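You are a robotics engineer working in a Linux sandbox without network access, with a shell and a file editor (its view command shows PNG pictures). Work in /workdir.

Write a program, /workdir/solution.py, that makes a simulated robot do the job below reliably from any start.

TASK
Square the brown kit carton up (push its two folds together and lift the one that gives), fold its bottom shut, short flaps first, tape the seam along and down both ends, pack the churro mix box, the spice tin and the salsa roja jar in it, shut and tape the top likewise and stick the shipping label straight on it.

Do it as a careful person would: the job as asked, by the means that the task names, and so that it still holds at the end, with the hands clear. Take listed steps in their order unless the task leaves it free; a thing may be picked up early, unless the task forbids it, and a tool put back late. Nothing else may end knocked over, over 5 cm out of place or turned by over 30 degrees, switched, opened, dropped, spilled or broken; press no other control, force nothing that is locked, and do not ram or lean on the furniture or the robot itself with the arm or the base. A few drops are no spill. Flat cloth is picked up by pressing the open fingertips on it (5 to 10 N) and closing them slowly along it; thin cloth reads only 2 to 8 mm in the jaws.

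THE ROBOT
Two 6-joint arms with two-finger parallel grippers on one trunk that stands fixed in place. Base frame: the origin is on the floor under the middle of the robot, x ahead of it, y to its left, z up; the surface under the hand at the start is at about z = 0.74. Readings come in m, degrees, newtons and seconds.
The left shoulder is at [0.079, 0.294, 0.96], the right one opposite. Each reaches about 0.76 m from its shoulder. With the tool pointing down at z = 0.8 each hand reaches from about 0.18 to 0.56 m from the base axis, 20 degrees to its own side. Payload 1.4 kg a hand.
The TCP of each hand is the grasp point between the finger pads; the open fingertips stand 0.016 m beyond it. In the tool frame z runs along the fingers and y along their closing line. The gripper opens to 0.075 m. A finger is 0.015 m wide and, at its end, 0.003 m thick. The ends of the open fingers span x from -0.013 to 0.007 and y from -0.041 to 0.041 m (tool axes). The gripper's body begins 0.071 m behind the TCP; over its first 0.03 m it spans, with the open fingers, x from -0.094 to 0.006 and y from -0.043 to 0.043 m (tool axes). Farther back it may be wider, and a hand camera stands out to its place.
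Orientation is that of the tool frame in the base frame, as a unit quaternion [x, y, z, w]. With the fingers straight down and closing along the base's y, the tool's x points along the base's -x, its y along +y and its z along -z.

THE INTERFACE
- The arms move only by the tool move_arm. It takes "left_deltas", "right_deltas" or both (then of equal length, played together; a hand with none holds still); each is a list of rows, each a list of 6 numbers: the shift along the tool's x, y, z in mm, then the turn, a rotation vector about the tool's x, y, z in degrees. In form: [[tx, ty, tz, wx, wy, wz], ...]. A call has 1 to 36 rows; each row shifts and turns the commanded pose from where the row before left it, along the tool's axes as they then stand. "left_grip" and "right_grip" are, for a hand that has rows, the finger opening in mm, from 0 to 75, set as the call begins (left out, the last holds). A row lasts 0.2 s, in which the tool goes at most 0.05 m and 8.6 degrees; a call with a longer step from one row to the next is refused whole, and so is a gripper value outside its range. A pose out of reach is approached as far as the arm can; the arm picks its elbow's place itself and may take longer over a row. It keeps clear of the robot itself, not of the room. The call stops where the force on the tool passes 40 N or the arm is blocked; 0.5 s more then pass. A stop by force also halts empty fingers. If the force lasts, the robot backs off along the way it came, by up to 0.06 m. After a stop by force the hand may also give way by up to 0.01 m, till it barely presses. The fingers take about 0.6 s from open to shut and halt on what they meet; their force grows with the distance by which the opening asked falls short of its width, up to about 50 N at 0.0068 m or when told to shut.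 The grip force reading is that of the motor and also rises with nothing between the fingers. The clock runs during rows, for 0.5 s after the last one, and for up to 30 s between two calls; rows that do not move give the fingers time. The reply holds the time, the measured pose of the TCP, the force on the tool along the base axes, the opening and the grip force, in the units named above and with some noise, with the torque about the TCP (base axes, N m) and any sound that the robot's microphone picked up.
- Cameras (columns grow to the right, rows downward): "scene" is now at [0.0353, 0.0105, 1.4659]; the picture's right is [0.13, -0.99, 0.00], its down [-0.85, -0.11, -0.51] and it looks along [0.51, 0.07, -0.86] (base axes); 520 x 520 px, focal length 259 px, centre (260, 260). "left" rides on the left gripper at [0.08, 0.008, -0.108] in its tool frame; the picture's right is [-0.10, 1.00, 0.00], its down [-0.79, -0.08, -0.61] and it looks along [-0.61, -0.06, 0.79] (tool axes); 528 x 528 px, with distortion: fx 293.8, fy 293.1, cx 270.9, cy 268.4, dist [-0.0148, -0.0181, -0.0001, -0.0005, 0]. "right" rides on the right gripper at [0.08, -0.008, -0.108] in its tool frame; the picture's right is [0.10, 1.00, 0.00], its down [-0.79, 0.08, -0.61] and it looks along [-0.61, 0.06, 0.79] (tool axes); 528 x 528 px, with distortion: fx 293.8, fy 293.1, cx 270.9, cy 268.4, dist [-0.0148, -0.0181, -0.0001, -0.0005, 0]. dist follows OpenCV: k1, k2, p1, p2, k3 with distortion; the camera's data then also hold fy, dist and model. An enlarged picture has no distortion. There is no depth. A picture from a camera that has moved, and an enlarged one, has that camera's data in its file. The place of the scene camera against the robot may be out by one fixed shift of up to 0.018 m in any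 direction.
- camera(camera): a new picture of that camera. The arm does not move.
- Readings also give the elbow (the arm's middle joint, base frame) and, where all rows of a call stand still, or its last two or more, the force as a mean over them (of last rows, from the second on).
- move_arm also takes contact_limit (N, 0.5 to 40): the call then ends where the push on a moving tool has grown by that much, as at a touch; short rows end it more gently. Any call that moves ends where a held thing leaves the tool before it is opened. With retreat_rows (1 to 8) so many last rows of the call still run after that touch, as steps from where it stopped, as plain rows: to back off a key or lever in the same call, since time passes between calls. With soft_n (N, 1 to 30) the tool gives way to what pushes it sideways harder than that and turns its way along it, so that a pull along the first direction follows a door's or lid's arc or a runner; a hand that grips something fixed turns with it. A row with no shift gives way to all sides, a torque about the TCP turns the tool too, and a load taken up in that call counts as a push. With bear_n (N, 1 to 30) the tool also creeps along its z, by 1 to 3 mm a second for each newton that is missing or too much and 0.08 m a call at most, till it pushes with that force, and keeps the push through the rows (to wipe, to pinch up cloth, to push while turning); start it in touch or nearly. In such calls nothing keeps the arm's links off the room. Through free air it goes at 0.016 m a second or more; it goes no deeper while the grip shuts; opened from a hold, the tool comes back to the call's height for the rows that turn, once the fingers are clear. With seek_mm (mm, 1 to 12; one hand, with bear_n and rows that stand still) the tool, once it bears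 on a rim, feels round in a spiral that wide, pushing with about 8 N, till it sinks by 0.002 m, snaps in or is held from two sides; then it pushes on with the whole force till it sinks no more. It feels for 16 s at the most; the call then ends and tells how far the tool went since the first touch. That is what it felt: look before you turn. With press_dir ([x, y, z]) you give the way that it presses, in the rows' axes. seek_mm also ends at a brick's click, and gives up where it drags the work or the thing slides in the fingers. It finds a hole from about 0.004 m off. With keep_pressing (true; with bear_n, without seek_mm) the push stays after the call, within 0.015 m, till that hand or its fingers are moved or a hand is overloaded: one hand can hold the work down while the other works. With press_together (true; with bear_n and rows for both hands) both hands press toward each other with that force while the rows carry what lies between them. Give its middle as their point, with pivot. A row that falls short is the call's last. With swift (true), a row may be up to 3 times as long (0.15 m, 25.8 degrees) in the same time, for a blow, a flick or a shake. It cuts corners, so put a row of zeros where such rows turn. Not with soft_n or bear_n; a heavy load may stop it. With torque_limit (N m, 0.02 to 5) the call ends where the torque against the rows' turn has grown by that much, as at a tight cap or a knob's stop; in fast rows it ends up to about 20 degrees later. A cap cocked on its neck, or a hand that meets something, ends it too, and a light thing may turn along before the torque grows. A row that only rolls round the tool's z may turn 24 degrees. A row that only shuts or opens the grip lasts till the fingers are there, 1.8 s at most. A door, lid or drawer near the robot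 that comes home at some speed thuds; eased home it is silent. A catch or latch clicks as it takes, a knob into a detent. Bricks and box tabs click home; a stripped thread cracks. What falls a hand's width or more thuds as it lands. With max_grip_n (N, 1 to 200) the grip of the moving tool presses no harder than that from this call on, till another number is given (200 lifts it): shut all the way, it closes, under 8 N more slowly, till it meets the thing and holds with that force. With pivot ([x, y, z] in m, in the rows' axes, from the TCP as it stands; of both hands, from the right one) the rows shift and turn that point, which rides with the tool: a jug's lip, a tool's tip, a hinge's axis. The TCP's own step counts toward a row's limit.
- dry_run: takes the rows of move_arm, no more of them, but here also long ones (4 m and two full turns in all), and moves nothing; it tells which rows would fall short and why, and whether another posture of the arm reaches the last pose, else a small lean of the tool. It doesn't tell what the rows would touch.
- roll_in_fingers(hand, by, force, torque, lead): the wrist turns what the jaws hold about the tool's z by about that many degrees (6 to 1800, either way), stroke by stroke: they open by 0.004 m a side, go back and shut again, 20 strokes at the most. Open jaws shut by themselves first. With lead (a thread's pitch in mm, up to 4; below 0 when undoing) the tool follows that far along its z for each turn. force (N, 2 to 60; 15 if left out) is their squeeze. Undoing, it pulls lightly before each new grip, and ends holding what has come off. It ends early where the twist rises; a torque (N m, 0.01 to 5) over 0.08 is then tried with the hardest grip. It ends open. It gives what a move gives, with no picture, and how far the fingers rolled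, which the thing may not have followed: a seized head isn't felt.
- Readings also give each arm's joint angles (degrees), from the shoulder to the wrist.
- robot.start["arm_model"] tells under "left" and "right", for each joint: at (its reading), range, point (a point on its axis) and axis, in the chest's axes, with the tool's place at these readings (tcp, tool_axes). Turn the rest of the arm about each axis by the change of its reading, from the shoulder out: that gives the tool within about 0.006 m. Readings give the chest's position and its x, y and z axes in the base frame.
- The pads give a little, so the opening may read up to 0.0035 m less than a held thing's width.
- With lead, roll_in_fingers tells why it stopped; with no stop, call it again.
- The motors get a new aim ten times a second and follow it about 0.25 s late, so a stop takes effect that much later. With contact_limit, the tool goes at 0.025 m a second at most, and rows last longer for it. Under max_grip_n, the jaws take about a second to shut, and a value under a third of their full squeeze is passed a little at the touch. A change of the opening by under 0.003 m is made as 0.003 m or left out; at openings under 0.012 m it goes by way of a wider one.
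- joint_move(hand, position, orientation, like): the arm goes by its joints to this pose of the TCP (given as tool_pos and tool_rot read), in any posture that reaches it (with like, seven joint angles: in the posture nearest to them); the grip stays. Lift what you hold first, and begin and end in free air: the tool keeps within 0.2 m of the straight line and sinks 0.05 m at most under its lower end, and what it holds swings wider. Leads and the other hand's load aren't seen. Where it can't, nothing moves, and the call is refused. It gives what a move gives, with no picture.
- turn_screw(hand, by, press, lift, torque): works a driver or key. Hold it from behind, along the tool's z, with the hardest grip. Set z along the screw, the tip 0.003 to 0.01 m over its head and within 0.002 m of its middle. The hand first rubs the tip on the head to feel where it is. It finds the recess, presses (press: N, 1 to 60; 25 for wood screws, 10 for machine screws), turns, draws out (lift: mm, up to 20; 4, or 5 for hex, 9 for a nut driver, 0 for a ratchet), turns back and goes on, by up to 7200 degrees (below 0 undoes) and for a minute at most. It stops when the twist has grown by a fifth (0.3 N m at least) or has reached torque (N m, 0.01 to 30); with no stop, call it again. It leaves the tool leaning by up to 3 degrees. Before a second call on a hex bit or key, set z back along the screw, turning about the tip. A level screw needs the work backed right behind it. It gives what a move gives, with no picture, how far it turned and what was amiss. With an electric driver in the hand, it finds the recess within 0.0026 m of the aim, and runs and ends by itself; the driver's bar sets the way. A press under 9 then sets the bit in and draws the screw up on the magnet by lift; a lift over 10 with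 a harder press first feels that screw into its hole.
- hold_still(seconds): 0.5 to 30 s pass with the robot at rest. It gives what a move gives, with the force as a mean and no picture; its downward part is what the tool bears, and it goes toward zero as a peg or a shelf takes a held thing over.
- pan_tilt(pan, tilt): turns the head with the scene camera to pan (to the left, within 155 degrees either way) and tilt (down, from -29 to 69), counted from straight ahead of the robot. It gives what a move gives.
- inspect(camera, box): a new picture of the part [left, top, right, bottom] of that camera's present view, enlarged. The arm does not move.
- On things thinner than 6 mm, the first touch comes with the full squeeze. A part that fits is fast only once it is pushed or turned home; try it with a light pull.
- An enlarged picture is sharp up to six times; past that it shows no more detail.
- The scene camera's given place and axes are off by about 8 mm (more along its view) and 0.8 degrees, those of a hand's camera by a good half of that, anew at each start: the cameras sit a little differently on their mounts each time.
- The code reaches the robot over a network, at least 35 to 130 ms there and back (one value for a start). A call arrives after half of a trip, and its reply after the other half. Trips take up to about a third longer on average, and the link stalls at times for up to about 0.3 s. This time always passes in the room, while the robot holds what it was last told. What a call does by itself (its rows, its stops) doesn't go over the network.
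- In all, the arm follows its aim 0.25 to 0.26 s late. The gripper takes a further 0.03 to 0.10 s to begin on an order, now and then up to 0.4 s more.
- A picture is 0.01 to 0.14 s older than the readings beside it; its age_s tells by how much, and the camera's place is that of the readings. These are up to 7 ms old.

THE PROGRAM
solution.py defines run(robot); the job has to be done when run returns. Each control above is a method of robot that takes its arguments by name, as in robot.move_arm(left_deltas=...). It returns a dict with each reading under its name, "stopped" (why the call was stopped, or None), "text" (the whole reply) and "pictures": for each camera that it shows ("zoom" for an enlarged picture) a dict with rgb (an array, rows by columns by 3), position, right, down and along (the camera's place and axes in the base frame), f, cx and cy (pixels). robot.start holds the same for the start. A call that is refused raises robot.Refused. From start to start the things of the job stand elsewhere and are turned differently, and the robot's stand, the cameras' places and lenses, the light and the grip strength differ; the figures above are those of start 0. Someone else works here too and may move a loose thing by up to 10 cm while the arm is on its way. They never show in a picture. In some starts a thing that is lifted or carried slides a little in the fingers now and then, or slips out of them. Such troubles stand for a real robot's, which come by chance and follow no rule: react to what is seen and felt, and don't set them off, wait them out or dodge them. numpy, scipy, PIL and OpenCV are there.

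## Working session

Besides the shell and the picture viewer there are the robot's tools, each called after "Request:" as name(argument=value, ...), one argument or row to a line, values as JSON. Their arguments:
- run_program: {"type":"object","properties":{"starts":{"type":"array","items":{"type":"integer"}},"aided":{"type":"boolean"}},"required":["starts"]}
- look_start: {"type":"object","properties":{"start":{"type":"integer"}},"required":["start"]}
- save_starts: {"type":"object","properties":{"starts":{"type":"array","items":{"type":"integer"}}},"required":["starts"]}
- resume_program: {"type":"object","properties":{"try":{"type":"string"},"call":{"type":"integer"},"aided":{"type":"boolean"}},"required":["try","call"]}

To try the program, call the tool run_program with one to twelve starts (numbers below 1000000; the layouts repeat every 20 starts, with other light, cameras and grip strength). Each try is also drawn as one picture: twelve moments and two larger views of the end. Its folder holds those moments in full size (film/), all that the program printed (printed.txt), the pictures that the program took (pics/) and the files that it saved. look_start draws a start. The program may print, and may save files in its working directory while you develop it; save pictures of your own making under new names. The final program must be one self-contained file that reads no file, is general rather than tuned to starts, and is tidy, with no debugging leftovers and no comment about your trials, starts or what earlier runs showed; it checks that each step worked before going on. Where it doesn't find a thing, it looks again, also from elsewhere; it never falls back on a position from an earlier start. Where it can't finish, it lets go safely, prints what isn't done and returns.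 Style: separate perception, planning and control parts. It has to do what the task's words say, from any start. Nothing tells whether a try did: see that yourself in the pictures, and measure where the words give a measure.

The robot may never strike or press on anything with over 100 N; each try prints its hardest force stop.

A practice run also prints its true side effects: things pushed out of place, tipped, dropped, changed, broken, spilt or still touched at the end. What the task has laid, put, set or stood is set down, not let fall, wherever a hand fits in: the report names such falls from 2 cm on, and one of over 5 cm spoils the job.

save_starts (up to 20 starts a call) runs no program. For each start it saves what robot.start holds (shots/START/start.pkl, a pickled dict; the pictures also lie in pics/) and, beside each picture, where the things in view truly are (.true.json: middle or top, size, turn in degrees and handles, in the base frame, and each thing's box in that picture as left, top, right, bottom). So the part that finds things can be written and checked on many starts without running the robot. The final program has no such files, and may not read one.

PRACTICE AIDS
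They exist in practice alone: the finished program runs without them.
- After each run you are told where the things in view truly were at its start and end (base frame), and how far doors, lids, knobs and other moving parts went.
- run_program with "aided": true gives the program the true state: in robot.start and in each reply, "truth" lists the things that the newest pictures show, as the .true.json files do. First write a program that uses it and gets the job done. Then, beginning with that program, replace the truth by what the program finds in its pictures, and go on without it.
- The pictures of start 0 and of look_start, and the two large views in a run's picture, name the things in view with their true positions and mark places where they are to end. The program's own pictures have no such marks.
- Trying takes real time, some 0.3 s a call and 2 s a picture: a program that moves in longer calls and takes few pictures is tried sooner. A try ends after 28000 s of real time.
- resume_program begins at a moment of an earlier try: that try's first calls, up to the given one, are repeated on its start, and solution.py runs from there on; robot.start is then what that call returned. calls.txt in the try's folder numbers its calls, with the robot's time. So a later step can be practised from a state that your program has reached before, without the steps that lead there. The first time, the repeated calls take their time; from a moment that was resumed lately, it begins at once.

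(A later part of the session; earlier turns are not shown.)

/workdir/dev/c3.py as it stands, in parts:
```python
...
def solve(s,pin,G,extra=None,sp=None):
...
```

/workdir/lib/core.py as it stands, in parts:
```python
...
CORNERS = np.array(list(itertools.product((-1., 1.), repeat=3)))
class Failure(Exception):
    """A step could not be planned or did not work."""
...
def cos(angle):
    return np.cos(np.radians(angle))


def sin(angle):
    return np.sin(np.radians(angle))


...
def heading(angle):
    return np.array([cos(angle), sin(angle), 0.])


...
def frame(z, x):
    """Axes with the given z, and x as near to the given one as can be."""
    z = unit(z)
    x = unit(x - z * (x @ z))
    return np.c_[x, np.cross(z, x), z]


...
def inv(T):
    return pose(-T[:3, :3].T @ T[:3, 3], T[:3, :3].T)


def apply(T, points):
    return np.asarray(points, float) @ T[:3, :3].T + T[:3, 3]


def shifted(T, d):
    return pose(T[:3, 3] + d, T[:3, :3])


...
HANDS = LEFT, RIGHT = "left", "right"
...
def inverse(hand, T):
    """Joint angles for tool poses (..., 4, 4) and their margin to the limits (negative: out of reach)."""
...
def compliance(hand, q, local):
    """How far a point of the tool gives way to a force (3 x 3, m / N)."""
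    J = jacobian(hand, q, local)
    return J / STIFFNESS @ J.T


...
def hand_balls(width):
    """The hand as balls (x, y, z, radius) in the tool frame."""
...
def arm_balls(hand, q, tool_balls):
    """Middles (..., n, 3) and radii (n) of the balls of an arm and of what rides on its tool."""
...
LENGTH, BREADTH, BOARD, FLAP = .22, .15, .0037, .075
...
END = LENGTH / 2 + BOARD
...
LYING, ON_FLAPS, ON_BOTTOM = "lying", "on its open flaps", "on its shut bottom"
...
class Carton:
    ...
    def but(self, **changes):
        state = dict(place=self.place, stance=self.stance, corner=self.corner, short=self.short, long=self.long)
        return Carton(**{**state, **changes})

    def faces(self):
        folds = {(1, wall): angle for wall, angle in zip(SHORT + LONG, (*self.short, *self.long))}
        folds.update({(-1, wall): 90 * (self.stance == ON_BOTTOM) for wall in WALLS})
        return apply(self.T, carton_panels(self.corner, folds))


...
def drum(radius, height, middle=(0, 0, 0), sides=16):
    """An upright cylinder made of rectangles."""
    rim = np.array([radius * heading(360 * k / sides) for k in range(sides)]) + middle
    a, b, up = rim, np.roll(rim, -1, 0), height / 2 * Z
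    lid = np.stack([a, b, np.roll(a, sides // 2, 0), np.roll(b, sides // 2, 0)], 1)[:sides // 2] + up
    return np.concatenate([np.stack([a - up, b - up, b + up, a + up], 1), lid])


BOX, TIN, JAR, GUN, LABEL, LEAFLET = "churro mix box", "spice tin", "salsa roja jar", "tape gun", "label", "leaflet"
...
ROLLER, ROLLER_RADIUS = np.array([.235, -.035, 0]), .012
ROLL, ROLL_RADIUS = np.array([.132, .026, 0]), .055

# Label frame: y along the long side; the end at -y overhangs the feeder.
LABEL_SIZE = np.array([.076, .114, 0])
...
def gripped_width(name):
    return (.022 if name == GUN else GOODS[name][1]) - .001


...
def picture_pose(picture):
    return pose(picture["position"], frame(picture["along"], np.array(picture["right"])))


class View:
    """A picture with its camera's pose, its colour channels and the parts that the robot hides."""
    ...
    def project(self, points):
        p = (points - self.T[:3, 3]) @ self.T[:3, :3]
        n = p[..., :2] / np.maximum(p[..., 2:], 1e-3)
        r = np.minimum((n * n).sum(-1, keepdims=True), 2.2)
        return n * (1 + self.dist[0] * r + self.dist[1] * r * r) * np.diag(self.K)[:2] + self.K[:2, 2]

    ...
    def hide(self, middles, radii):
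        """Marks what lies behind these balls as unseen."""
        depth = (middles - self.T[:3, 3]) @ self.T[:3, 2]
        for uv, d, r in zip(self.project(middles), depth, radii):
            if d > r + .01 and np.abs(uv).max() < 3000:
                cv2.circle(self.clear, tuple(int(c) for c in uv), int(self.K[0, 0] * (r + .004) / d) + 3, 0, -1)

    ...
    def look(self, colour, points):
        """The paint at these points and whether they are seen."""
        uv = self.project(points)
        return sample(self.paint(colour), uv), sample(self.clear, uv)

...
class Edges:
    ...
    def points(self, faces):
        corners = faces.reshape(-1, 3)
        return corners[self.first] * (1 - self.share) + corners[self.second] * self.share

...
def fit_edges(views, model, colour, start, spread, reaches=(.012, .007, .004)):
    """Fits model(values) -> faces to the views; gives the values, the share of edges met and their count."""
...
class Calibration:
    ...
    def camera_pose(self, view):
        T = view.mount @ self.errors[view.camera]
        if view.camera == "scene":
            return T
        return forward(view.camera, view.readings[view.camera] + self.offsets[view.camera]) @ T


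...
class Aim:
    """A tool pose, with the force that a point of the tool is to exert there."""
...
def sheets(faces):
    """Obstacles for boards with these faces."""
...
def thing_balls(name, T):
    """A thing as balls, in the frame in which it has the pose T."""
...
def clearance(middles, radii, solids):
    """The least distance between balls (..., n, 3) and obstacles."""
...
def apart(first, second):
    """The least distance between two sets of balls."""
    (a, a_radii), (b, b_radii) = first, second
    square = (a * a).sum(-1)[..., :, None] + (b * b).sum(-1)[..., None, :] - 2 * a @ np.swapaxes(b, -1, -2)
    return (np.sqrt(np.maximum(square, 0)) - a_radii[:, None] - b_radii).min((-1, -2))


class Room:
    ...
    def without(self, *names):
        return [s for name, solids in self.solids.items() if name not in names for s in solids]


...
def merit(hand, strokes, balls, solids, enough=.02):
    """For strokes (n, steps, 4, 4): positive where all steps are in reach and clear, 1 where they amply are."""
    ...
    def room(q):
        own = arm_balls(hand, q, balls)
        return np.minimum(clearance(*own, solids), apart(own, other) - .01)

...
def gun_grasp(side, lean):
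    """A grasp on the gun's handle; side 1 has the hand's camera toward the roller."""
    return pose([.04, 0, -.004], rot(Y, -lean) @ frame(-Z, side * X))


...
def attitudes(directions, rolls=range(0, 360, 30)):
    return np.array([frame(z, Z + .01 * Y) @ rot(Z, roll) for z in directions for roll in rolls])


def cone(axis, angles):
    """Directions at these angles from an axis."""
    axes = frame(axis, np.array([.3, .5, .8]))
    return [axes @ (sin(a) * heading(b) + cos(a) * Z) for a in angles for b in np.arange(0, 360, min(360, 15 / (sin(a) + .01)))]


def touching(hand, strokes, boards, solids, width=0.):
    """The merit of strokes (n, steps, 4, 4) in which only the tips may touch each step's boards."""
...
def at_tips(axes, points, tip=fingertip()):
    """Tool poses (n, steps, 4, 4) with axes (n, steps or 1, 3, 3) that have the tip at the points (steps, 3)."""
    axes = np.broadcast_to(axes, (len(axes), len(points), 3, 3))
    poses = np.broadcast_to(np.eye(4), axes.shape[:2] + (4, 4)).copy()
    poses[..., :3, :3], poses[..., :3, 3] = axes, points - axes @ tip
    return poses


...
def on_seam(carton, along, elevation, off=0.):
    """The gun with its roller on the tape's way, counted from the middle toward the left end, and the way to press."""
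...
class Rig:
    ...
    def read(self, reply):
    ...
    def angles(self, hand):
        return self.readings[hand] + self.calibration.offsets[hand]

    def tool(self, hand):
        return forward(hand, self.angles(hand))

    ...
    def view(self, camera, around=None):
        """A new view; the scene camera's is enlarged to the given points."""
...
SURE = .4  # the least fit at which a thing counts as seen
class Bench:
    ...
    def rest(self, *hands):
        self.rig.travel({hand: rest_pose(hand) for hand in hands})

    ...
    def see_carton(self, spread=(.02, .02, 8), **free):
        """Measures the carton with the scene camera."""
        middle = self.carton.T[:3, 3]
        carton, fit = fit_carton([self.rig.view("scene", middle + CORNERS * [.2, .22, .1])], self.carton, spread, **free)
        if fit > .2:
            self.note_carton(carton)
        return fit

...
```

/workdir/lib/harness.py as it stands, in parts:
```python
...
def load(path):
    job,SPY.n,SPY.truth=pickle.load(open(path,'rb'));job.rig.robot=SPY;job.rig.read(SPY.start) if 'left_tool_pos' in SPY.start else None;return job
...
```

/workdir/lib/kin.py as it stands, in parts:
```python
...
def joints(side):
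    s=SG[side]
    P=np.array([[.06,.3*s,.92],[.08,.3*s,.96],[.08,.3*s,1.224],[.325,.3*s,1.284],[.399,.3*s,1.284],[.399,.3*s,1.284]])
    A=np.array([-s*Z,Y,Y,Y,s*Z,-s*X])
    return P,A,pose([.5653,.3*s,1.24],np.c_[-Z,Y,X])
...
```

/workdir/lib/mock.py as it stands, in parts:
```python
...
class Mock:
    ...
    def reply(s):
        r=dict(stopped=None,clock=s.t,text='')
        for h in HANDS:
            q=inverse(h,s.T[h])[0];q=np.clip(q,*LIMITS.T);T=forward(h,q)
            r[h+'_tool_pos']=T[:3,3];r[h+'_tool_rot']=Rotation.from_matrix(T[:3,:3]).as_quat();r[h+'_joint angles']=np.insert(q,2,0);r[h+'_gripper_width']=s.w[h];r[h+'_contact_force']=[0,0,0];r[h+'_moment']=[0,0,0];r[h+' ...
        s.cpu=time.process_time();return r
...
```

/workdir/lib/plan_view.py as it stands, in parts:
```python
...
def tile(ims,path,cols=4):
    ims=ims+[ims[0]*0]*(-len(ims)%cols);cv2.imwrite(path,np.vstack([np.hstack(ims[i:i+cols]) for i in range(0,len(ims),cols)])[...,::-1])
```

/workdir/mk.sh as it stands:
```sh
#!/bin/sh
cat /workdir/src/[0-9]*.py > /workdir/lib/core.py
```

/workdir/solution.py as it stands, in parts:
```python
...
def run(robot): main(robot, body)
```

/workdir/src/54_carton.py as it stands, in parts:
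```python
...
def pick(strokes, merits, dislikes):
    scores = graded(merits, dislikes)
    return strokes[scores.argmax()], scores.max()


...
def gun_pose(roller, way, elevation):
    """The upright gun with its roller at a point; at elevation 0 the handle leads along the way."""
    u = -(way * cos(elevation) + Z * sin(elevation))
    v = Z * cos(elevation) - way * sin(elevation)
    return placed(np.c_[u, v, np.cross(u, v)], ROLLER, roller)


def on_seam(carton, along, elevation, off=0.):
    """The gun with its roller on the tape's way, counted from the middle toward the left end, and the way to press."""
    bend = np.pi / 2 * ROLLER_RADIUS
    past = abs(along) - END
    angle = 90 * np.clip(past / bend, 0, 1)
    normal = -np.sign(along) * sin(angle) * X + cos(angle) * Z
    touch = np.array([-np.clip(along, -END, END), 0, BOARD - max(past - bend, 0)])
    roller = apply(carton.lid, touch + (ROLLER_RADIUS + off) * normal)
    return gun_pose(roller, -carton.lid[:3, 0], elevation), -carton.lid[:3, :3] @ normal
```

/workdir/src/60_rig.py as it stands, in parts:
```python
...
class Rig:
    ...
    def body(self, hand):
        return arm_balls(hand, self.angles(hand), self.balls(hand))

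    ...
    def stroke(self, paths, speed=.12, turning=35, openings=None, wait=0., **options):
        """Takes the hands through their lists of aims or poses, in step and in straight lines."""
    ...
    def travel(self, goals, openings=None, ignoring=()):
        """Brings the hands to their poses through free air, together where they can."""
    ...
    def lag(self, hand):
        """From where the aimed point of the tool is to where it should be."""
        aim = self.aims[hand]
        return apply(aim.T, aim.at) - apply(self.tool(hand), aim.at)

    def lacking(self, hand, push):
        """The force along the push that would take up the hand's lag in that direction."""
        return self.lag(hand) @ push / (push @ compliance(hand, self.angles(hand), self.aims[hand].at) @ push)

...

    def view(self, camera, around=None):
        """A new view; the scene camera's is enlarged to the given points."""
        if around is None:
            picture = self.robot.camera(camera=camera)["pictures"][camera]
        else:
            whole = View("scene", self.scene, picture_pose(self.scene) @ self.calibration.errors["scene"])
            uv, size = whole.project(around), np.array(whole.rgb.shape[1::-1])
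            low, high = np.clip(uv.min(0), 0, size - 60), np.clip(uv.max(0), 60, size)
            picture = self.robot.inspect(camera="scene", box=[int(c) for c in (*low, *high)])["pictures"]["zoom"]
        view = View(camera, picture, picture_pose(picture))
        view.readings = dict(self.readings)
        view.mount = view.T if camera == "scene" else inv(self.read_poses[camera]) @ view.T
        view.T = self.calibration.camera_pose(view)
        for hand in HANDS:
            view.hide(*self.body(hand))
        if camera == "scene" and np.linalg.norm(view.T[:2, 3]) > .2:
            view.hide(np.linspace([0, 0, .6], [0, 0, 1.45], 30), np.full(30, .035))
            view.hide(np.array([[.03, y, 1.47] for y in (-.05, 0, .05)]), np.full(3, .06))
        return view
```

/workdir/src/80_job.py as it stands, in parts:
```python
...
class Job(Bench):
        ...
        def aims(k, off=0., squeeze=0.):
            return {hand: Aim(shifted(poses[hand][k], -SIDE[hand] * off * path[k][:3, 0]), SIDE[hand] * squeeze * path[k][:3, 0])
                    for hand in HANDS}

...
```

View /tmp/m.png

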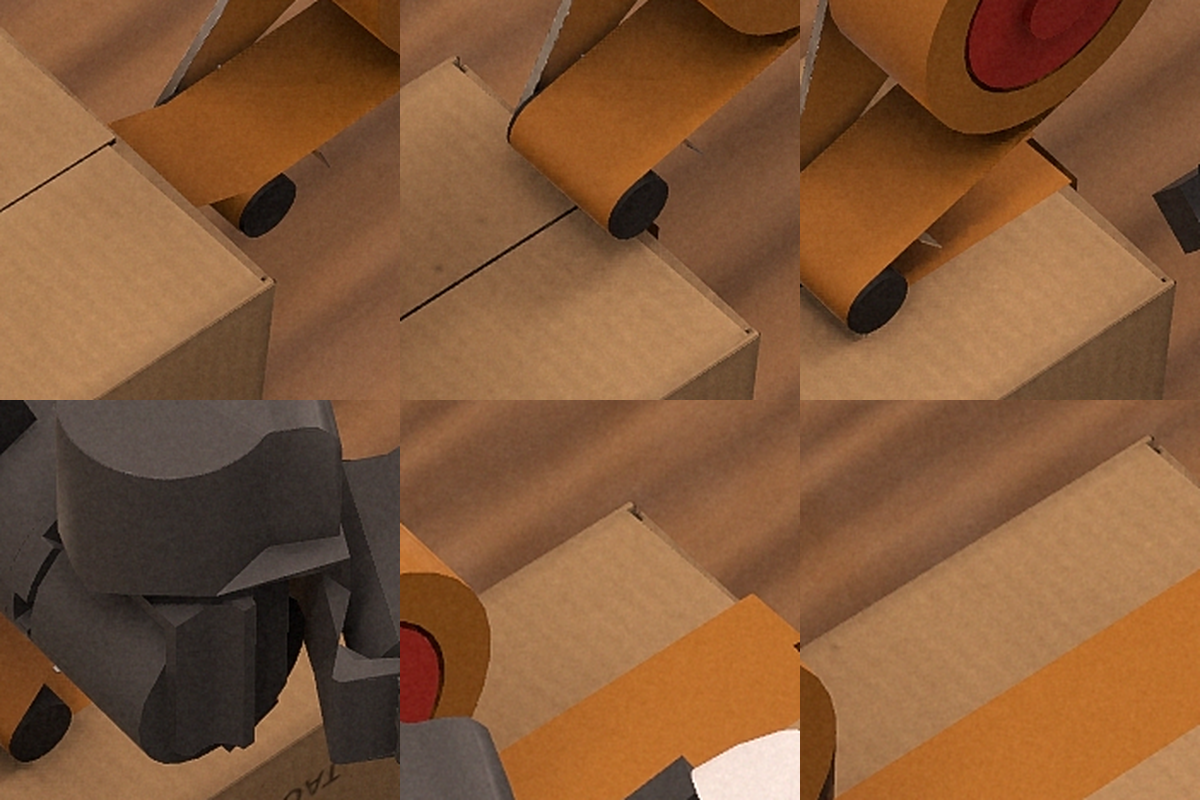

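```bash
cd /workdir
cat > /tmp/t1.py <<'E'
import sys; sys.path.insert(0,'/workdir/lib')
from harness import *
b,_,_=pickle.load(open('/workdir/runs/031_start42/ck_gun.pkl','rb'))
L=inv(gun_grasp(1,0));gb=np.vstack([hand_balls(.022),thing_balls(GUN,L)]);sol=b.room.without('carton')
print({k:v[0][0][:3,3].round(2) for k,v in b.room.solids.items()})
W=END+.064
for st in (ON_FLAPS,ON_BOTTOM):
  for pl in [(.42,-.12,-90),(.42,-.16,-90),(.45,-.16,-80),(.45,-.12,-80),(.42,-.2,-90),(.42,-.16,-100)]:
    c=b.carton.but(place=pl,stance=st);R=c.lid[:3,:3];out=[]
    axes=attitudes(cone(-Z,(0,12,24,36,45)),range(0,360,20))
    H=np.concatenate([at_tips(axes[:,None],apply(c.lid,[[x,y,BOARD]])) for x in (-.05,-.02,.02) for y in (-.04,0,.04)])
    hm=touching(LEFT,H,[sheets(c.faces())],sol,0);H=H[hm>.4,0];lb=arm_balls(LEFT,inverse(LEFT,H)[0],hand_balls(0))
    for e in (-10,0,10,20,30):
        P=np.array([on_seam(c,a,e,o)[0]@inv(L) for a,o in ((END+.025,.02),(END+.025,0),(W,0))]);q,m=inverse(RIGHT,P)
        mid,r=arm_balls(RIGHT,q,gb);d=apart(lb,(mid.reshape(-1,3),np.tile(r,3)));out.append(f'{e}: m{m.min():.0f} c{clearance(mid,r,sol).min()*1e3:.0f} d{d.max()*1e3:.0f}')
    print(st[:9],pl,' | '.join(out))
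for n in (5,6,7,12,14):
    s=pickle.load(open(f'shots/{n}/start.pkl','rb'))['pictures']['scene'];print(n,np.round(s['position'],2),np.round(s['along'],2),s['f'],s['rgb'].shape)
E
python /tmp/t1.py; cat src/30_vision.py src/35_find.py
```

```text
{'table': array([ 0.7 , -0.1 ,  0.68]), 'robot': array([0. , 0. , 0.9]), 'leaflet': array([ 0.8 , -0.27,  0.88]), 'carton': array([ 0.51, -0.13,  0.87]), 'salsa roja jar': array([0.47, 0.18, 0.76]), 'label': array([0.6 , 0.07, 0.82]), 'feeder': array([0.63, 0.07, 0.78]), 'spice tin': array([0.37, 0.29, 0.76]), 'churro mix box': array([0.57, 0.28, 0.76])}
on its op (0.42, -0.12, -90) -10: m7 c30 d75 | 0: m13 c30 d61 | 10: m18 c33 d48 | 20: m18 c37 d29 | 30: m19 c36 d1
on its op (0.42, -0.16, -90) -10: m18 c36 d66 | 0: m19 c38 d51 | 10: m19 c39 d34 | 20: m20 c39 d14 | 30: m21 c44 d-9
on its op (0.45, -0.16, -80) -10: m18 c31 d56 | 0: m26 c27 d39 | 10: m27 c28 d28 | 20: m28 c34 d2 | 30: m29 c37 d-22
on its op (0.45, -0.12, -80) -10: m18 c23 d54 | 0: m25 c26 d47 | 10: m26 c24 d35 | 20: m26 c26 d15 | 30: m28 c34 d-12
on its op (0.42, -0.2, -90) -10: m18 c43 d53 | 0: m20 c44 d41 | 10: m21 c42 d26 | 20: m21 c46 d5 | 30: m22 c49 d-19
on its op (0.42, -0.16, -100) -10: m-16 c47 d77 | 0: m-4 c55 d58 | 10: m11 c56 d37 | 20: m15 c59 d17 | 30: m15 c63 d-8
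on its sh (0.42, -0.12, -90) -10: m-17 c-25 d89 | 0: m4 c22 d78 | 10: m18 c31 d56 | 20: m18 c35 d40 | 30: m19 c39 d22
on its sh (0.42, -0.16, -90) -10: m18 c7 d76 | 0: m19 c34 d61 | 10: m19 c38 d46 | 20: m20 c42 d29 | 30: m21 c42 d8
on its sh (0.45, -0.16, -80) -10: m18 c15 d68 | 0: m22 c29 d52 | 10: m23 c31 d42 | 20: m25 c32 d30 | 30: m27 c39 d-1
on its sh (0.45, -0.12, -80) -10: m18 c-9 d74 | 0: m25 c23 d57 | 10: m26 c27 d44 | 20: m26 c28 d31 | 30: m28 c31 d9
on its sh (0.42, -0.2, -90) -10: m18 c5 d57 | 0: m20 c40 d48 | 10: m21 c46 d33 | 20: m21 c46 d17 | 30: m22 c50 d-8
on its sh (0.42, -0.16, -100) -10: m-28 c-12 d95 | 0: m-17 c18 d67 | 10: m10 c53 d48 | 20: m15 c58 d24 | 30: m15 c60 d4
5 [0.18 0.88 2.14] [ 0.19 -0.56 -0.8 ] 714.3 (520, 520, 3)
6 [-0.13  0.85  2.14] [ 0.34 -0.54 -0.77] 714.3 (520, 520, 3)
7 [-0.29  0.69  2.26] [ 0.43 -0.44 -0.79] 714.3 (520, 520, 3)
12 [-0.93  0.93  2.19] [ 0.65 -0.45 -0.61] 714.3 (520, 520, 3)
14 [-0.66  0.67  2.2 ] [ 0.62 -0.38 -0.69] 714.3 (520, 520, 3)


# ======================================================================================
# Perception: pictures, colours and model fitting
# ======================================================================================

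def ramp(value, zero, one):
    return np.clip((value - zero) / (one - zero), 0, 1)


def sample(image, uv):
    """Picture values at points (..., 2), interpolated."""
    flat = (uv.reshape(-1, 2) - .5).astype(np.float32)
    flat = np.concatenate([flat, np.zeros((-len(flat) % 256, 2), np.float32)]).reshape(-1, 256, 2)
    values = cv2.remap(image, flat, None, cv2.INTER_LINEAR)
    return values.reshape((-1,) + image.shape[2:])[:uv.size // 2].reshape(uv.shape[:-1] + image.shape[2:])


def picture_pose(picture):
    return pose(picture["position"], frame(picture["along"], np.array(picture["right"])))


class View:
    """A picture with its camera's pose, its colour channels and the parts that the robot hides."""

    def __init__(self, camera, picture, T):
        self.camera, self.T, self.rgb = camera, T, picture["rgb"]
        self.K = np.array([[picture["f"], 0, picture["cx"]], [0, picture.get("fy", picture["f"]), picture["cy"]],
                           [0, 0, 1.]])
        self.dist = np.array(picture.get("dist", np.zeros(5)), float)
        log = np.log(cv2.GaussianBlur(self.rgb.astype(np.float32), (0, 0), .8) + 4)
        self.light, self.green, self.blue = log[..., 1], log[..., 1] - log[..., 0], log[..., 2] - log[..., 1]
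        self.clear = np.ones(self.light.shape, np.float32)
        self.paints = {}

    def project(self, points):
        p = (points - self.T[:3, 3]) @ self.T[:3, :3]
        n = p[..., :2] / np.maximum(p[..., 2:], 1e-3)
        r = np.minimum((n * n).sum(-1, keepdims=True), 2.2)
        return n * (1 + self.dist[0] * r + self.dist[1] * r * r) * np.diag(self.K)[:2] + self.K[:2, 2]

    def rays(self, uv):
        n = cv2.undistortPoints(np.array(uv, float).reshape(-1, 1, 2), self.K, self.dist).reshape(-1, 2)
        return np.c_[n, np.ones(len(n))] @ self.T[:3, :3].T

    def distance(self, points):
        return np.linalg.norm(points - self.T[:3, 3], axis=-1)

    def hide(self, middles, radii):
        """Marks what lies behind these balls as unseen."""
        depth = (middles - self.T[:3, 3]) @ self.T[:3, 2]
        for uv, d, r in zip(self.project(middles), depth, radii):
            if d > r + .01 and np.abs(uv).max() < 3000:
                cv2.circle(self.clear, tuple(int(c) for c in uv), int(self.K[0, 0] * (r + .004) / d) + 3, 0, -1)

    def paint(self, colour):
        """How far each pixel has the named colour, from 0 to 1."""
        if colour not in self.paints:
            self.paints[colour] = self.mix(colour).astype(np.float32)
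        return self.paints[colour]

    def mix(self, colour):
        green, blue = self.green, self.blue
        if colour == "brown":
            return ramp(green, -.08, -.16) * ramp(green, -.6, -.5) * ramp(blue, -.14, -.22) * ramp(blue, -.75, -.6)
        if colour == "wood":
            return self.paint("brown") * ramp(green, -.17, -.23)
        if colour == "orange":
            return ramp(green, -.45, -.65) * ramp(blue, -.6, -.9)
        if colour == "red":
            return ramp(green, -.55, -.85) * ramp(blue, -.75, -.5)
        if colour in ("warm", "teal"):
            raw = ramp(green, -.1, .3) if colour == "teal" else np.maximum(ramp(green, -.43, -.7), ramp(blue, -.54, -.8))
            return cv2.morphologyEx(raw, cv2.MORPH_CLOSE, cv2.getStructuringElement(cv2.MORPH_ELLIPSE, (11, 11)))
        brown = self.paint("brown") * self.clear
        level = np.median(self.light[brown > .9]) if (brown > .9).any() else 4.5
        if colour == "white":
            raw = ramp(self.light - level, -.3, .7) * ramp(green + blue, -.6, -.4)
            return cv2.morphologyEx(raw, cv2.MORPH_CLOSE, np.ones((9, 9)))
        hue = cv2.GaussianBlur(self.hue(), (0, 0), 1.5)
        wood = np.percentile(hue[brown > .9], 25) if (brown > .9).any() else 0
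        return brown * ramp(hue - wood, .02, .06)

    def hue(self):
        return self.green - .7 * self.blue

    def look(self, colour, points):
        """The paint at these points and whether they are seen."""
        uv = self.project(points)
        return sample(self.paint(colour), uv), sample(self.clear, uv)

    def channels(self, colour):
        """The channels in which the edges of a thing of this colour show, scaled alike."""
        if colour != "card":
            return self.paint(colour)[..., None].repeat(2, -1) * 1.5
        if "edges" not in self.paints:
            self.paints["edges"] = np.dstack([self.light / .25, self.hue() / .09, self.blue / .2])
        return self.paints["edges"]


def nearest_hits(origin, targets, faces):
    """How far along each ray (1 is its target) the first rectangle is met."""
    corner, u, v = faces[:, 0], faces[:, 1] - faces[:, 0], faces[:, 3] - faces[:, 0]
    normal, d = np.cross(u, v), targets - origin
    t = ((corner - origin) * normal).sum(-1) / (d @ normal.T + 1e-15)
    p = origin + t[..., None] * d[:, None] - corner
    a, b = (p * u).sum(-1) / (u * u).sum(-1), (p * v).sum(-1) / (v * v).sum(-1)
    return np.where((np.abs(a - .5) <= .5) & (np.abs(b - .5) <= .5) & (t > 0), t, np.inf).min(1)


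def surface_points(faces):
    """Points all over the faces, out to just short of their edges."""
    spacing = np.sqrt(np.linalg.norm(np.cross(faces[:, 1] - faces[:, 0], faces[:, 3] - faces[:, 0]), axis=1).sum() / 100)
    points = []
    for corner, b, _, d in faces:
        u, v = (np.linspace(.002, n - .002, 2 + int(n / spacing))[:, None] * unit(side)
                for side in (b - corner, d - corner) for n in [np.linalg.norm(side)])
        points.append((corner + u[:, None] + v).reshape(-1, 3))
    return np.concatenate(points)


class Edges:
    """The places in a view at which the edges of a model were found."""

    def __init__(self, view, faces, colour, reach):
        self.view = view
        corners = faces.reshape(-1, 3)
        first = np.arange(len(corners))
        second, behind = first // 4 * 4 + (first + 1) % 4, first // 4 * 4 + (first + 3) % 4
        spacing = .014 if colour == "card" else .008
        counts = np.maximum(1, np.linalg.norm(corners[second] - corners, axis=1) / spacing).astype(int)
        self.first, self.second = first.repeat(counts), second.repeat(counts)
        self.share = np.concatenate([(np.arange(n) + .5) / n for n in counts])[:, None]
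        points = self.points(faces)
        along = unit(corners[self.second] - corners[self.first])
        inward = unit(corners[behind] - corners).repeat(counts, 0)
        uv = view.project(points)
        tangent = unit(view.project(points + .001 * along) - uv + 1e-9)
        self.normal = tangent[:, ::-1] * [1, -1]
        depth = ((view.project(points + .001 * inward) - uv) * self.normal).sum(1)
        self.normal *= -np.sign(depth)[:, None]
        scale = view.K[0, 0] / view.distance(points)
        eye = view.T[:3, 3]
        usable = np.abs(depth) > .00025 * scale
        usable &= (1 - nearest_hits(eye, points + .002 * inward, faces)) * view.distance(points) < .002
        outside = eye + view.rays(uv + self.normal * .003 * scale[:, None])
        beyond = nearest_hits(eye, outside, faces)
        if colour == "card":
            flush = np.abs(unit(outside - eye) * np.minimum(beyond, 9)[:, None] * np.linalg.norm(outside - eye, axis=1)[:, None]
                           + eye - points)
            usable &= (flush * np.abs(np.cross(along, inward))).sum(1) > .001
        else:
            usable &= np.isinf(beyond)
        self.found, strength = self.search(uv, tangent, colour, reach * np.maximum(scale, 500))
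        usable &= strength >= 0
        self.expected = usable.sum()
        keep = usable & (strength > .12)
        for name in ("first", "second", "share", "normal", "found"):
            setattr(self, name, getattr(self, name)[keep])
        self.scale = np.minimum(scale[keep], 1000) / scale[keep]

    def points(self, faces):
        corners = faces.reshape(-1, 3)
        return corners[self.first] * (1 - self.share) + corners[self.second] * self.share

    def search(self, uv, tangent, colour, reach):
        """Along each normal, the step away from the face's own colour; its strength is -1 where unseen."""
        span = int(min(reach.max(), 30)) + 4
        steps = np.arange(-span, span + 1.)
        line = uv[:, None] + steps[:, None] * self.normal[:, None]
        profile = np.mean([sample(self.view.channels(colour), line + k * tangent[:, None]) for k in (-2, 0, 2)], 0)
        slope = np.zeros(line.shape[:2])
        slope[:, 1:-1] = np.linalg.norm(profile[:, 2:] - profile[:, :-2], axis=-1) / 2
        own = sample(self.view.paint("brown" if colour == "card" else colour), line - 3 * self.normal[:, None])
        peak = (slope >= np.roll(slope, 1, 1)) & (slope >= np.roll(slope, -1, 1)) & (own > .6)
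        if colour == "card":
            inner = np.median([np.roll(profile, k, 1) for k in (5, 7, 9)], 0)
            change = np.linalg.norm(np.roll(profile, -1, 1) - inner, axis=-1)
            peak &= change > np.linalg.norm(np.roll(profile, 2, 1) - inner, axis=-1) + .2
        clear = sample(self.view.clear, line)
        near = np.abs(steps) <= reach[:, None]
        score = np.minimum(slope, .4) * peak * near * clear * np.exp(-(steps / reach[:, None]) ** 2)
        rows, k = np.arange(len(uv)), np.clip(score.argmax(1), 1, 2 * span - 1)
        before, at, after = slope[rows, k - 1], slope[rows, k], slope[rows, k + 1]
        offset = steps[k] + np.clip((before - after) / (2 * (before - 2 * at + after) - 1e-9), -.5, .5)
        strength = np.where(clear[:, span - 3:span + 4].min(1) > .5, at * (score[rows, k] > 0), -1)
        return uv + offset[:, None] * self.normal, strength

    def misfit(self, faces):
        """About the millimetres by which each place lies off the model's edge."""
        return ((self.view.project(self.points(faces)) - self.found) * self.normal).sum(1) * self.scale


def fit_edges(views, model, colour, start, spread, reaches=(.012, .007, .004)):
    """Fits model(values) -> faces to the views; gives the values, the share of edges met and their count."""
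    values, spread = np.array(start, float), np.array(spread, float)
    for reach in reaches:
        edges = [Edges(view, model(values), colour, reach) for view in views]

        def misfit(v):
            faces = model(v)
            return np.concatenate([e.misfit(faces) for e in edges] + [(v - start) / spread])

        values = least_squares(misfit, values, x_scale=spread, loss="cauchy", f_scale=250 * reach, max_nfev=12).x
    met = (np.abs(misfit(values)[:-len(values)]) < 2).sum()
    return values, met / max(1, sum(e.expected for e in edges)), met


def coverage(views, colour, points, places, wanted=1):
    """For each place (x, y, yaw): how many of the points, set there, show the colour (or not, where not wanted)."""
    c, s = cos(places[:, 2:]), sin(places[:, 2:])
    world = np.stack([places[:, :1] + c * points[:, 0] - s * points[:, 1],
                      places[:, 1:2] + s * points[:, 0] + c * points[:, 1], 0 * c + points[:, 2]], -1)
    hit, seen = 0, 0
    for view in views:
        paint, clear = view.look(colour, world)
        hit, seen = hit + (np.where(wanted, paint, 1 - paint) * clear).sum(1), seen + clear.sum(1)
    return (hit + .1 * len(points)) / (seen + .2 * len(points))


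def search_place(views, colour, points, start, spread, wanted=1, rounds=5, count=250):
    """The place near start at which the points (given for place 0, 0, 0) cover the colour best."""
    random = np.random.default_rng(0)
    best, spread = np.array(start, float), np.array(spread, float)
    for _ in range(rounds):
        places = np.vstack([best, best + random.uniform(-1, 1, (count, 3)) * spread])
        scores = coverage(views, colour, points, places, wanted)
        best, spread = places[scores.argmax()], spread * .45
    return best, scores.max()


GRID_STEP = .005
GRID = np.stack(np.meshgrid(np.arange(.15, 1., GRID_STEP), np.arange(-1., .65, GRID_STEP), [0.], indexing="ij"), -1)[:, :, 0]


def colour_map(views, colour, height):
    """The colour's share over the room's plan, at this height."""
    looks = [view.look(colour, GRID + height * Z) for view in views]
    return sum(paint * clear for paint, clear in looks) / (sum(clear for _, clear in looks) + .01)


def peaks(plan, size, count):
    """Where patches of about this size stand out most."""
    n = round(size / GRID_STEP) // 2 * 2 + 1
    score = cv2.blur(plan, (n, n)) - cv2.blur(plan, (3 * n, 3 * n))
    found = []
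    for _ in range(count):
        i, j = np.unravel_index(score.argmax(), score.shape)
        if score[i, j] > .08:
            found.append(GRID[i, j, :2])
        cv2.circle(score, (int(j), int(i)), n, -1, -1)
    return found


# ======================================================================================
# Perception: finding the things
# ======================================================================================

COLOURS = {BOX: "teal", TIN: "warm", JAR: "warm", GUN: "warm", LABEL: "white"}
TELLTALES = {BOX: ("teal", .06), TIN: ("orange", .055), JAR: ("red", .04), GUN: ("orange", .1), LABEL: ("white", .08)}


def thing_faces(name, place):
    return apply(resting(name, *place), SHAPES[name][0])


def flat_carton_faces(place):
    return Carton(place, corner=FLAT).faces()


def fit_thing(views, name, guess, spread):
    """The place (x, y, yaw) of a thing near a guess, and how well it fits, from 0 to 1."""
    colour = COLOURS[name]
    place, covered = search_place(views, colour, surface_points(thing_faces(name, (0, 0, 0))), guess, spread)
    place, share, count = fit_edges(views, lambda v: thing_faces(name, v), colour, place, (.01, .01, 10), (.008, .004))
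    return place, share * min(1, count / 12) * ramp(covered, .5, .8)


def find_thing(views, name, allowed):
    """Looks for a thing wherever allowed(x, y) holds."""
    telltale, size = TELLTALES[name]
    plan = colour_map(views, telltale, SHAPES[name][1]) * allowed(GRID[..., 0], GRID[..., 1])
    best = None, 0
    for x, y in peaks(plan, size, 3):
        if name == GUN:
            guesses = [((x, y, 0) - rot(Z, yaw) @ ROLL + yaw * Z, (.03, .03, 15)) for yaw in range(-180, 180, 20)]
            points = surface_points(thing_faces(GUN, (0, 0, 0))[:6])
            guess, spread = guesses[coverage(views, "red", points, np.array([g for g, _ in guesses])).argmax()]
        else:
            guess, spread = (x, y, -90), (.02, .02, 0 if name == JAR else 90)
        best = max(best, fit_thing(views, name, guess, spread), key=lambda found: found[1])
    return best


def fit_carton(views, guess, spread, **free):
    """The carton near a guess and how well it fits; free names the angles that may differ too, and by how much."""
    sizes = [np.size(getattr(guess, name)) for name in free]

    def model(values):
        parts = np.split(values[3:], np.cumsum(sizes)[:-1])
        return guess.but(place=values[:3], **{name: part.squeeze()[()] for name, part in zip(free, parts)})

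    values = np.concatenate([guess.place] + [np.ravel(getattr(guess, name)) for name in free])
    points = surface_points(guess.but(place=(0, 0, 0)).faces())
    values[:3], covered = search_place(views, "card", points, guess.place, spread, count=350)
    values, share, count = fit_edges(views, lambda v: model(v).faces(), "card", values,
                                     np.r_[.02, .02, 6, np.repeat(list(free.values()), sizes)], (.016, .01, .006, .004))
    return model(values), share * min(1, count / 60) * ramp(covered, .3, .6)


def find_flat_carton(views):
    plan = colour_map(views, "card", TABLE + .01) * (GRID[..., 1] < .2)
    fits = [fit_carton(views, Carton((x, y + .075, -90), corner=FLAT), (.08, .08, 50)) for x, y in peaks(plan, .25, 2)]
    return max(fits, key=lambda found: found[1], default=(None, 0))


def find_table(views):
    """The table top's front, left and right edge."""
    wood = colour_map(views, "wood", TABLE) > .5
    rows, columns = np.flatnonzero(wood.sum(1) > .3 / GRID_STEP), np.flatnonzero(wood.sum(0) > .15 / GRID_STEP)
    if not len(rows) or not len(columns):
        raise Failure("the table is not to be seen")
    return GRID[rows[0], 0, 0], GRID[0, columns[-1], 1], GRID[0, columns[0], 1]


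def find_leaflet(views, behind):
    """The place of the foot of the leaflet that leans behind the given point; x runs along the foot."""
    xs, half = np.linspace(-1, 1, 25), LEAFLET_SIZE[0] / 2
    sheet = [(x * (half - .005), h * sin(LEAFLET_LEAN), TABLE + h * cos(LEAFLET_LEAN)) for x in xs for h in (.006, .015, .03)]
    table = [(x * half, -d, TABLE) for x in xs for d in (.006, .018)]
    table += [(side * (half + d), y, TABLE) for side in (-1, 1) for d in (.01, .025, .04) for y in (0, .01, .02)]
    wanted = np.arange(len(sheet) + len(table)) < len(sheet)
    return search_place(views, "white", np.array(sheet + table), (behind[0] + .3, behind[1], -90), (.17, .25, 30),
                        wanted, 6, 1500)


def on_table(table):
    front, left, right = table
    return lambda x, y: (x > front - .02) & (x < front + .55) & (y > right) & (y < left + .02)


def whereabouts(name, carton, table):
    """Where a thing is looked for at first: the tape gun right of the carton, the rest left of it."""
    front, left, right = table
    return on_table((front, carton[1], right) if name == GUN else (front, left, carton[1] - .1))
```

```bash
cd /workdir && python - <<'E'
s=open('src/20_things.py').read()
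s=s.replace("ROLL, ROLL_RADIUS = np.array([.132, .026, 0]), .055\n","ROLL, ROLL_RADIUS = np.array([.132, .026, 0]), .055\nHUB, HUB_RADIUS = ROLL + .025 * Z, .036  # the red disc in the roll\n")
open('src/20_things.py','w').write(s)
s=open('src/35_find.py').read()
s=s.replace("def fit_carton(",'''def find_hub(view, gun):
    """How far the hub of the gun with about this pose lies off, across the line of sight, and how well it fits."""
    disc = apply(gun, drum(HUB_RADIUS, 0, HUB, 24)[24:])
    across = frame(apply(gun, HUB) - view.T[:3, 3], X)[:, :2].T
    rings = apply(gun, [HUB + share * HUB_RADIUS * heading(a) for share in (.5, .85, 1.25) for a in range(0, 360, 15)])
    shifts = np.array(list(itertools.product(np.arange(-.036, .037, .003), repeat=2)))
    paint, clear = view.look("red", rings + (shifts @ across)[:, None])
    start = shifts[((2 * paint - 1) * clear * np.repeat([1, 1, -1], 24)).sum(1).argmax()]
    middle = apply(gun, HUB)
    values, share, count = fit_edges([view], lambda v: middle + (disc - middle) * v[2] + v[:2] @ across, "red",
                                     [*start, 1], (.01, .01, .01), (.006, .004))
    return values[:2], across, share * min(1, count / 12)


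def fit_carton(''')
open('src/35_find.py','w').write(s)
E
./mk.sh; ls runs/031_start42/pics | head -8 | tr '\n' ' '; cat > /tmp/t1.py <<'E'
import sys,json; sys.path.insert(0,'/workdir/lib')
from harness import *
import core
b,_,truth=pickle.load(open('/workdir/runs/031_start42/ck_gun.pkl','rb'));rig=b.rig
def loadview(rig,f,cam='scene'):
    p=json.load(open(f[:-4]+'.json'));p['rgb']=cv2.imread(f)[...,::-1].copy()
    v=View(cam,p,picture_pose(p));v.readings=dict(rig.readings);v.mount=v.T;v.T=rig.calibration.camera_pose(v);return v
f=sorted(glob.glob('/workdir/runs/031_start42/pics/*zoom.png'));print([x[-12:] for x in f[:6]])
v=loadview(rig,f[int(sys.argv[1])]);G=rig.tool(RIGHT)@rig.loads[RIGHT].T
for h in HANDS: v.hide(*arm_balls(h,rig.angles(h),hand_balls(rig.widths[h])))
fe=core.fit_edges
def spy(*a): r=fe(*a[:4],(.01,.01,.1),a[5]);print(r);return r
core.fit_edges=spy
d,ac,fit=find_hub(v,G);print(d@ac,fit,G[:3,:3].T@(d@ac))
im=v.rgb[...,::-1].copy()
for p in v.project(apply(G,[HUB+HUB_RADIUS*heading(a) for a in range(0,360,15)]+[ROLLER+.024*Z+.012*heading(a) for a in range(0,360,30)]+[ROLL+.024*Z+.055*heading(a) for a in range(0,360,15)])+d@ac): cv2.circle(im,tuple(p.astype(int)),2,(0,255,0),-1)
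for fc in b.carton.faces(): cv2.polylines(im,[v.project(fc).astype(np.int32)],True,(255,255,0))
cv2.imwrite('/tmp/m.png',im)
E
python /tmp/t1.py 3
```

```text
103_zoom.json 103_zoom.png 109_zoom.json 109_zoom.png 128_right.json 128_right.png 133_zoom.json 133_zoom.png ['103_zoom.png', '109_zoom.png', '133_zoom.png', '136_zoom.png', '138_zoom.png', '144_zoom.png']
(array([-0.011,  0.015,  0.994]), np.float64(0.875), np.int64(21))
[-0.01  -0.014  0.006] 0.875 [-0.012  0.011  0.008]
```

View /tmp/m.png

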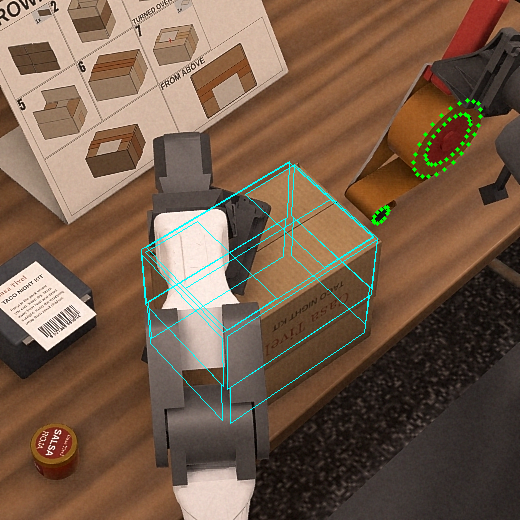

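```bash
cd /workdir && python - <<'E'
s=open('src/54_carton.py').read()
a=s.index("def on_seam")
s=s[:a]+'''BEND = np.pi / 2 * ROLLER_RADIUS  # the roller's way round an edge
TAIL = END + BEND + .052  # where the tape begins and ends
FIRST_WALL, LAST_WALL = 112, 10  # the gun's elevation on the right and on the left wall
TAPING_GRASP = gun_grasp(1, 0)


def on_seam(carton, along, elevation, off=0.):
    """The gun with its roller on the tape's way, counted from the middle toward the left end, and the way to press."""
    past = abs(along) - END
    angle = 90 * np.clip(past / BEND, 0, 1)
    normal = -np.sign(along) * sin(angle) * X + cos(angle) * Z
    touch = np.array([-np.clip(along, -END, END), 0, BOARD - max(past - BEND, 0)])
    roller = apply(carton.lid, touch + (ROLLER_RADIUS + off) * normal)
    return gun_pose(roller, -carton.lid[:3, 0], elevation), -carton.lid[:3, :3] @ normal


def plan_taping(carton, solids):
    """The left hand's hold on the top while the roller is on the left wall, and the merit of the whole taping."""
    steps = [(END + BEND, LAST_WALL, .012), (TAIL, LAST_WALL), (-TAIL, FIRST_WALL, .03), (-END, 105, .012), (0, 90),
             (END / 2, 45), (TAIL + .015, 65, .04)]
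    poses = np.array([on_seam(carton, *step)[0] @ TAPING_GRASP for step in steps])
    balls = np.vstack([hand_balls(gripped_width(GUN)), thing_balls(GUN, inv(TAPING_GRASP))])
    reach = merit(RIGHT, poses[None], balls, solids)[0]
    if reach <= 0:
        return None, -9
    axes = attitudes(cone(-Z, (0, 12, 24, 36, 45)))
    spots = np.array(list(itertools.product((-.03, 0, .03), (-.04, 0, .04), [BOARD])))
    holds = np.concatenate([at_tips(axes[:, None], apply(carton.lid, [spot])) for spot in spots])
    merits = touching(LEFT, holds, [sheets(carton.but(short=90, long=90).faces())], solids)
    middles, radii = arm_balls(RIGHT, inverse(RIGHT, poses[:2])[0], balls)
    usable = merits > 0
    room = apart(arm_balls(LEFT, inverse(LEFT, holds[usable, 0])[0], hand_balls(0)), (middles.reshape(-1, 3), np.tile(radii, 2)))
    merits[usable] = np.minimum(merits[usable], room / .03 - .4)
    dislikes = (1 + holds[:, 0, 2, 2]) + np.repeat(2 * spots[:, 0] + .06 + 2 * np.abs(spots[:, 1]), len(axes))
    hold, score = pick(holds[:, 0], merits, dislikes)
    return hold, min(score, reach)
'''
open('src/54_carton.py','w').write(s)
s=open('src/60_rig.py').read()
s=s.replace('''    def lacking(self''','''    def exerted(self, hand):
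        """The force that the aimed point of the tool exerts, judged by the yielding of the joints."""
        aim = self.aims[hand]
        return aim.force + np.linalg.solve(compliance(hand, self.angles(hand), aim.at), self.lag(hand))

    def heard(self, sound):
        return any(sound in line.partition("heard:")[2] for line in self.reply["text"].splitlines())

    def lacking(self''')
open('src/60_rig.py','w').write(s)
open('src/75_roller.py','w').write('''

# ======================================================================================
# Control: the tape gun's roller
# ======================================================================================

LAYING = 6.5  # the force with which tape is rolled on


class Roller:
    """Guides the roller along the tape's way. Sight and touch tell by how much it is off its reckoned place."""

    def __init__(self, rig, carton):
        self.rig, self.carton = rig, carton
        self.error, self.doubt = np.zeros(3), .012 ** 2 * np.eye(3)
        self.drag = 0.

    def learn(self, direction, value, noise):
        gain = self.doubt @ direction / (direction @ self.doubt @ direction + noise ** 2)
        self.error = self.error + gain * (value - self.error @ direction)
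        self.doubt = self.doubt - np.outer(gain, direction @ self.doubt)

    def sight(self):
        """Measures the gun with the scene camera; false if its hub is hidden."""
        gun = self.rig.tool(RIGHT) @ self.rig.loads[RIGHT].T
        view = self.rig.view("scene", apply(gun, HUB) + .06 * CORNERS, bare=[RIGHT])
        values, directions, fit = find_hub(view, gun)
        if fit > SURE:
            for direction, value in zip(directions, values):
                self.learn(direction, value, .002)
        return fit > SURE

    def aim(self, along, elevation, off=0., force=0., drag=0.):
        gun, push = on_seam(self.carton, along, elevation, off)
        held = self.rig.loads[RIGHT].T
        way = np.cross(push, gun[:3, 2])
        return Aim(shifted(gun, -self.error) @ inv(held), force * push + drag * way, apply(held, ROLLER))

    def glide(self, *steps, speed=.12):
        """Takes the roller through places (along, elevation, off) without pressing."""
        self.rig.stroke({RIGHT: [self.aim(*step) for step in steps]}, speed=speed)

    def bear(self, along, elevation, force=LAYING, rolling=True):
        """Rolls to the place under the force, or comes down on it; true if tape was heard to run."""
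        rig = self.rig
        rig.stroke({RIGHT: [self.aim(along, elevation, 0, force, rolling * self.drag)]}, speed=.1)
        gun, push = on_seam(self.carton, along, elevation)
        exerted = rig.exerted(RIGHT)
        self.doubt = self.doubt + .003 ** 2 * np.outer(push, push)
        if exerted @ push > 1.5:
            self.learn(push, (self.error + rig.lag(RIGHT)) @ push, .001)
        self.drag = np.clip(exerted @ np.cross(push, gun[:3, 2]), -1.5, 2.5)
        return rig.heard("rip")

    def stick(self, start, end, elevation):
        """Presses tape on a wall and rolls it on; true if it took."""
        ran = self.bear(start, elevation, rolling=False)
        if not ran:
            ran = self.bear(start, elevation, LAYING + 1.5, rolling=False)
        return self.bear(end, elevation) or ran
''')
s=open('src/60_rig.py').read()
s=s.replace('''    def view(self, camera, around=None):
        """A new view; the scene camera's is enlarged to the given points."""''','''    def view(self, camera, around=None, bare=()):
        """A new view; the scene camera's is enlarged to the given points. What a bare hand holds is not masked."""''')
s=s.replace("            view.hide(*self.body(hand))\n","            view.hide(*(arm_balls(hand, self.angles(hand), hand_balls(self.widths[hand])) if hand in bare else self.body(hand)))\n")
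open('src/60_rig.py','w').write(s)
open('src/80_job.py','a').write('''
    def tape(self):
        """Runs one strip up the right wall, along the seam and down the left wall, and cuts it."""
        rig = self.rig
        self.see_carton((.012, .012, 8))
        roller = Roller(rig, self.carton)
        rig.travel({RIGHT: roller.aim(-TAIL, FIRST_WALL, .035).T})
        roller.sight()
        roller.glide((-TAIL, FIRST_WALL, .012))
        brink = END + BEND + .012
        if not roller.stick(-TAIL, -brink, FIRST_WALL):
            raise Failure("the tape did not take on the right wall")
        roller.glide((-brink, FIRST_WALL), (-END - BEND, 110, .008), (-END - BEND / 2, 106, .012), (-END + .016, 100, .012))
        roller.bear(-END + .016, 100, rolling=False)
        roller.bear(-.065, 95)
        roller.bear(-.02, 92)
        self.lift_left()
        for along, elevation in ((.02, 68), (.06, 40), (END - .014, LAST_WALL)):
            roller.bear(along, elevation)
        roller.glide((END - .014, LAST_WALL), (END + BEND / 2, LAST_WALL, .012), (brink, LAST_WALL, .012))
        hold, score = plan_taping(self.carton, self.room.without("carton"))
        if score <= -9:
            raise Failure("no way to hold the carton against the roller")
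        rig.travel({LEFT: shifted(hold, .03 * Z)}, {LEFT: 0})
        rig.stroke({LEFT: [hold, Aim(hold, -16 * Z)]})
        if not roller.stick(brink, TAIL, LAST_WALL):
            raise Failure("the tape did not take on the left wall")
        roller.glide((TAIL, LAST_WALL), (TAIL + .01, LAST_WALL, .008))
        self.lift_left()
        roller.glide((TAIL + .015, 40, .008), (TAIL + .015, 65, .02), (TAIL + .015, 65, .05))

    def lift_left(self):
        hold = self.rig.aims[LEFT].T
        self.rig.stroke({LEFT: [hold, shifted(hold, .04 * Z)]}, speed=.15)
        self.rest(LEFT)
''')
E
./mk.sh; cat > /tmp/t1.py <<'E'
import sys; sys.path.insert(0,'/workdir/lib')
from harness import *
b,_,_=pickle.load(open('/workdir/runs/031_start42/ck_gun.pkl','rb'));sol=b.room.without('carton')
for st in (ON_FLAPS,ON_BOTTOM):
  for yaw in (-100,-90,-80,-70):
    print(st[:9],yaw,' | '.join(' '.join('%5.2f'%plan_taping(b.carton.but(place=(x,y,yaw),stance=st),sol)[1] for y in (-.18,-.14,-.1,-.06)) for x in (.39,.42,.45,.48)))
g,p=on_seam(b.carton,0,90);print(np.cross(p,g[:3,2]),-b.carton.lid[:3,0])
E
time python /tmp/t1.py
```

```text
on its op -100  0.39  0.59 -9.00 -9.00 |  0.32 -9.00 -9.00 -9.00 |  0.44 -9.00 -9.00 -9.00 |  0.10 -9.00 -9.00 -9.00
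on its op -90  0.15  0.45  0.72 -9.00 |  0.21  0.70  0.48 -9.00 |  0.26  0.75 -9.00 -9.00 |  0.07  0.72 -9.00 -9.00
on its op -80 -0.14 -9.00 -9.00 -9.00 | -0.10 -0.05 -0.14  0.02 | -0.03  0.31  0.43  0.63 | -0.07  0.39  0.70 -9.00
on its op -70 -9.00 -9.00 -9.00 -9.00 | -9.00 -9.00 -9.00 -9.00 | -0.22 -0.17 -9.00 -9.00 | -9.00 -0.24 -0.05 -0.17
on its sh -100 -9.00 -9.00 -9.00 -9.00 |  0.27 -9.00 -9.00 -9.00 |  0.70 -9.00 -9.00 -9.00 |  0.11 -9.00 -9.00 -9.00
on its sh -90  0.55  0.41  0.06 -9.00 |  0.60  0.87  0.49 -9.00 |  0.65  0.91 -9.00 -9.00 |  0.59  0.83 -9.00 -9.00
on its sh -80  0.12 -0.16 -9.00 -9.00 |  0.40  0.27  0.19  0.25 |  0.58  0.61  0.72  0.82 |  0.61  0.72  0.91 -9.00
on its sh -70 -9.00 -9.00 -9.00 -9.00 | -9.00 -9.00 -9.00 -9.00 |  0.38  0.34  0.01 -9.00 |  0.53  0.59  0.34  0.18
[0.105 0.995 0.   ] [ 0.105  0.995 -0.   ]
real	0m15.154s
user	0m12.579s
sys	0m2.275s
```

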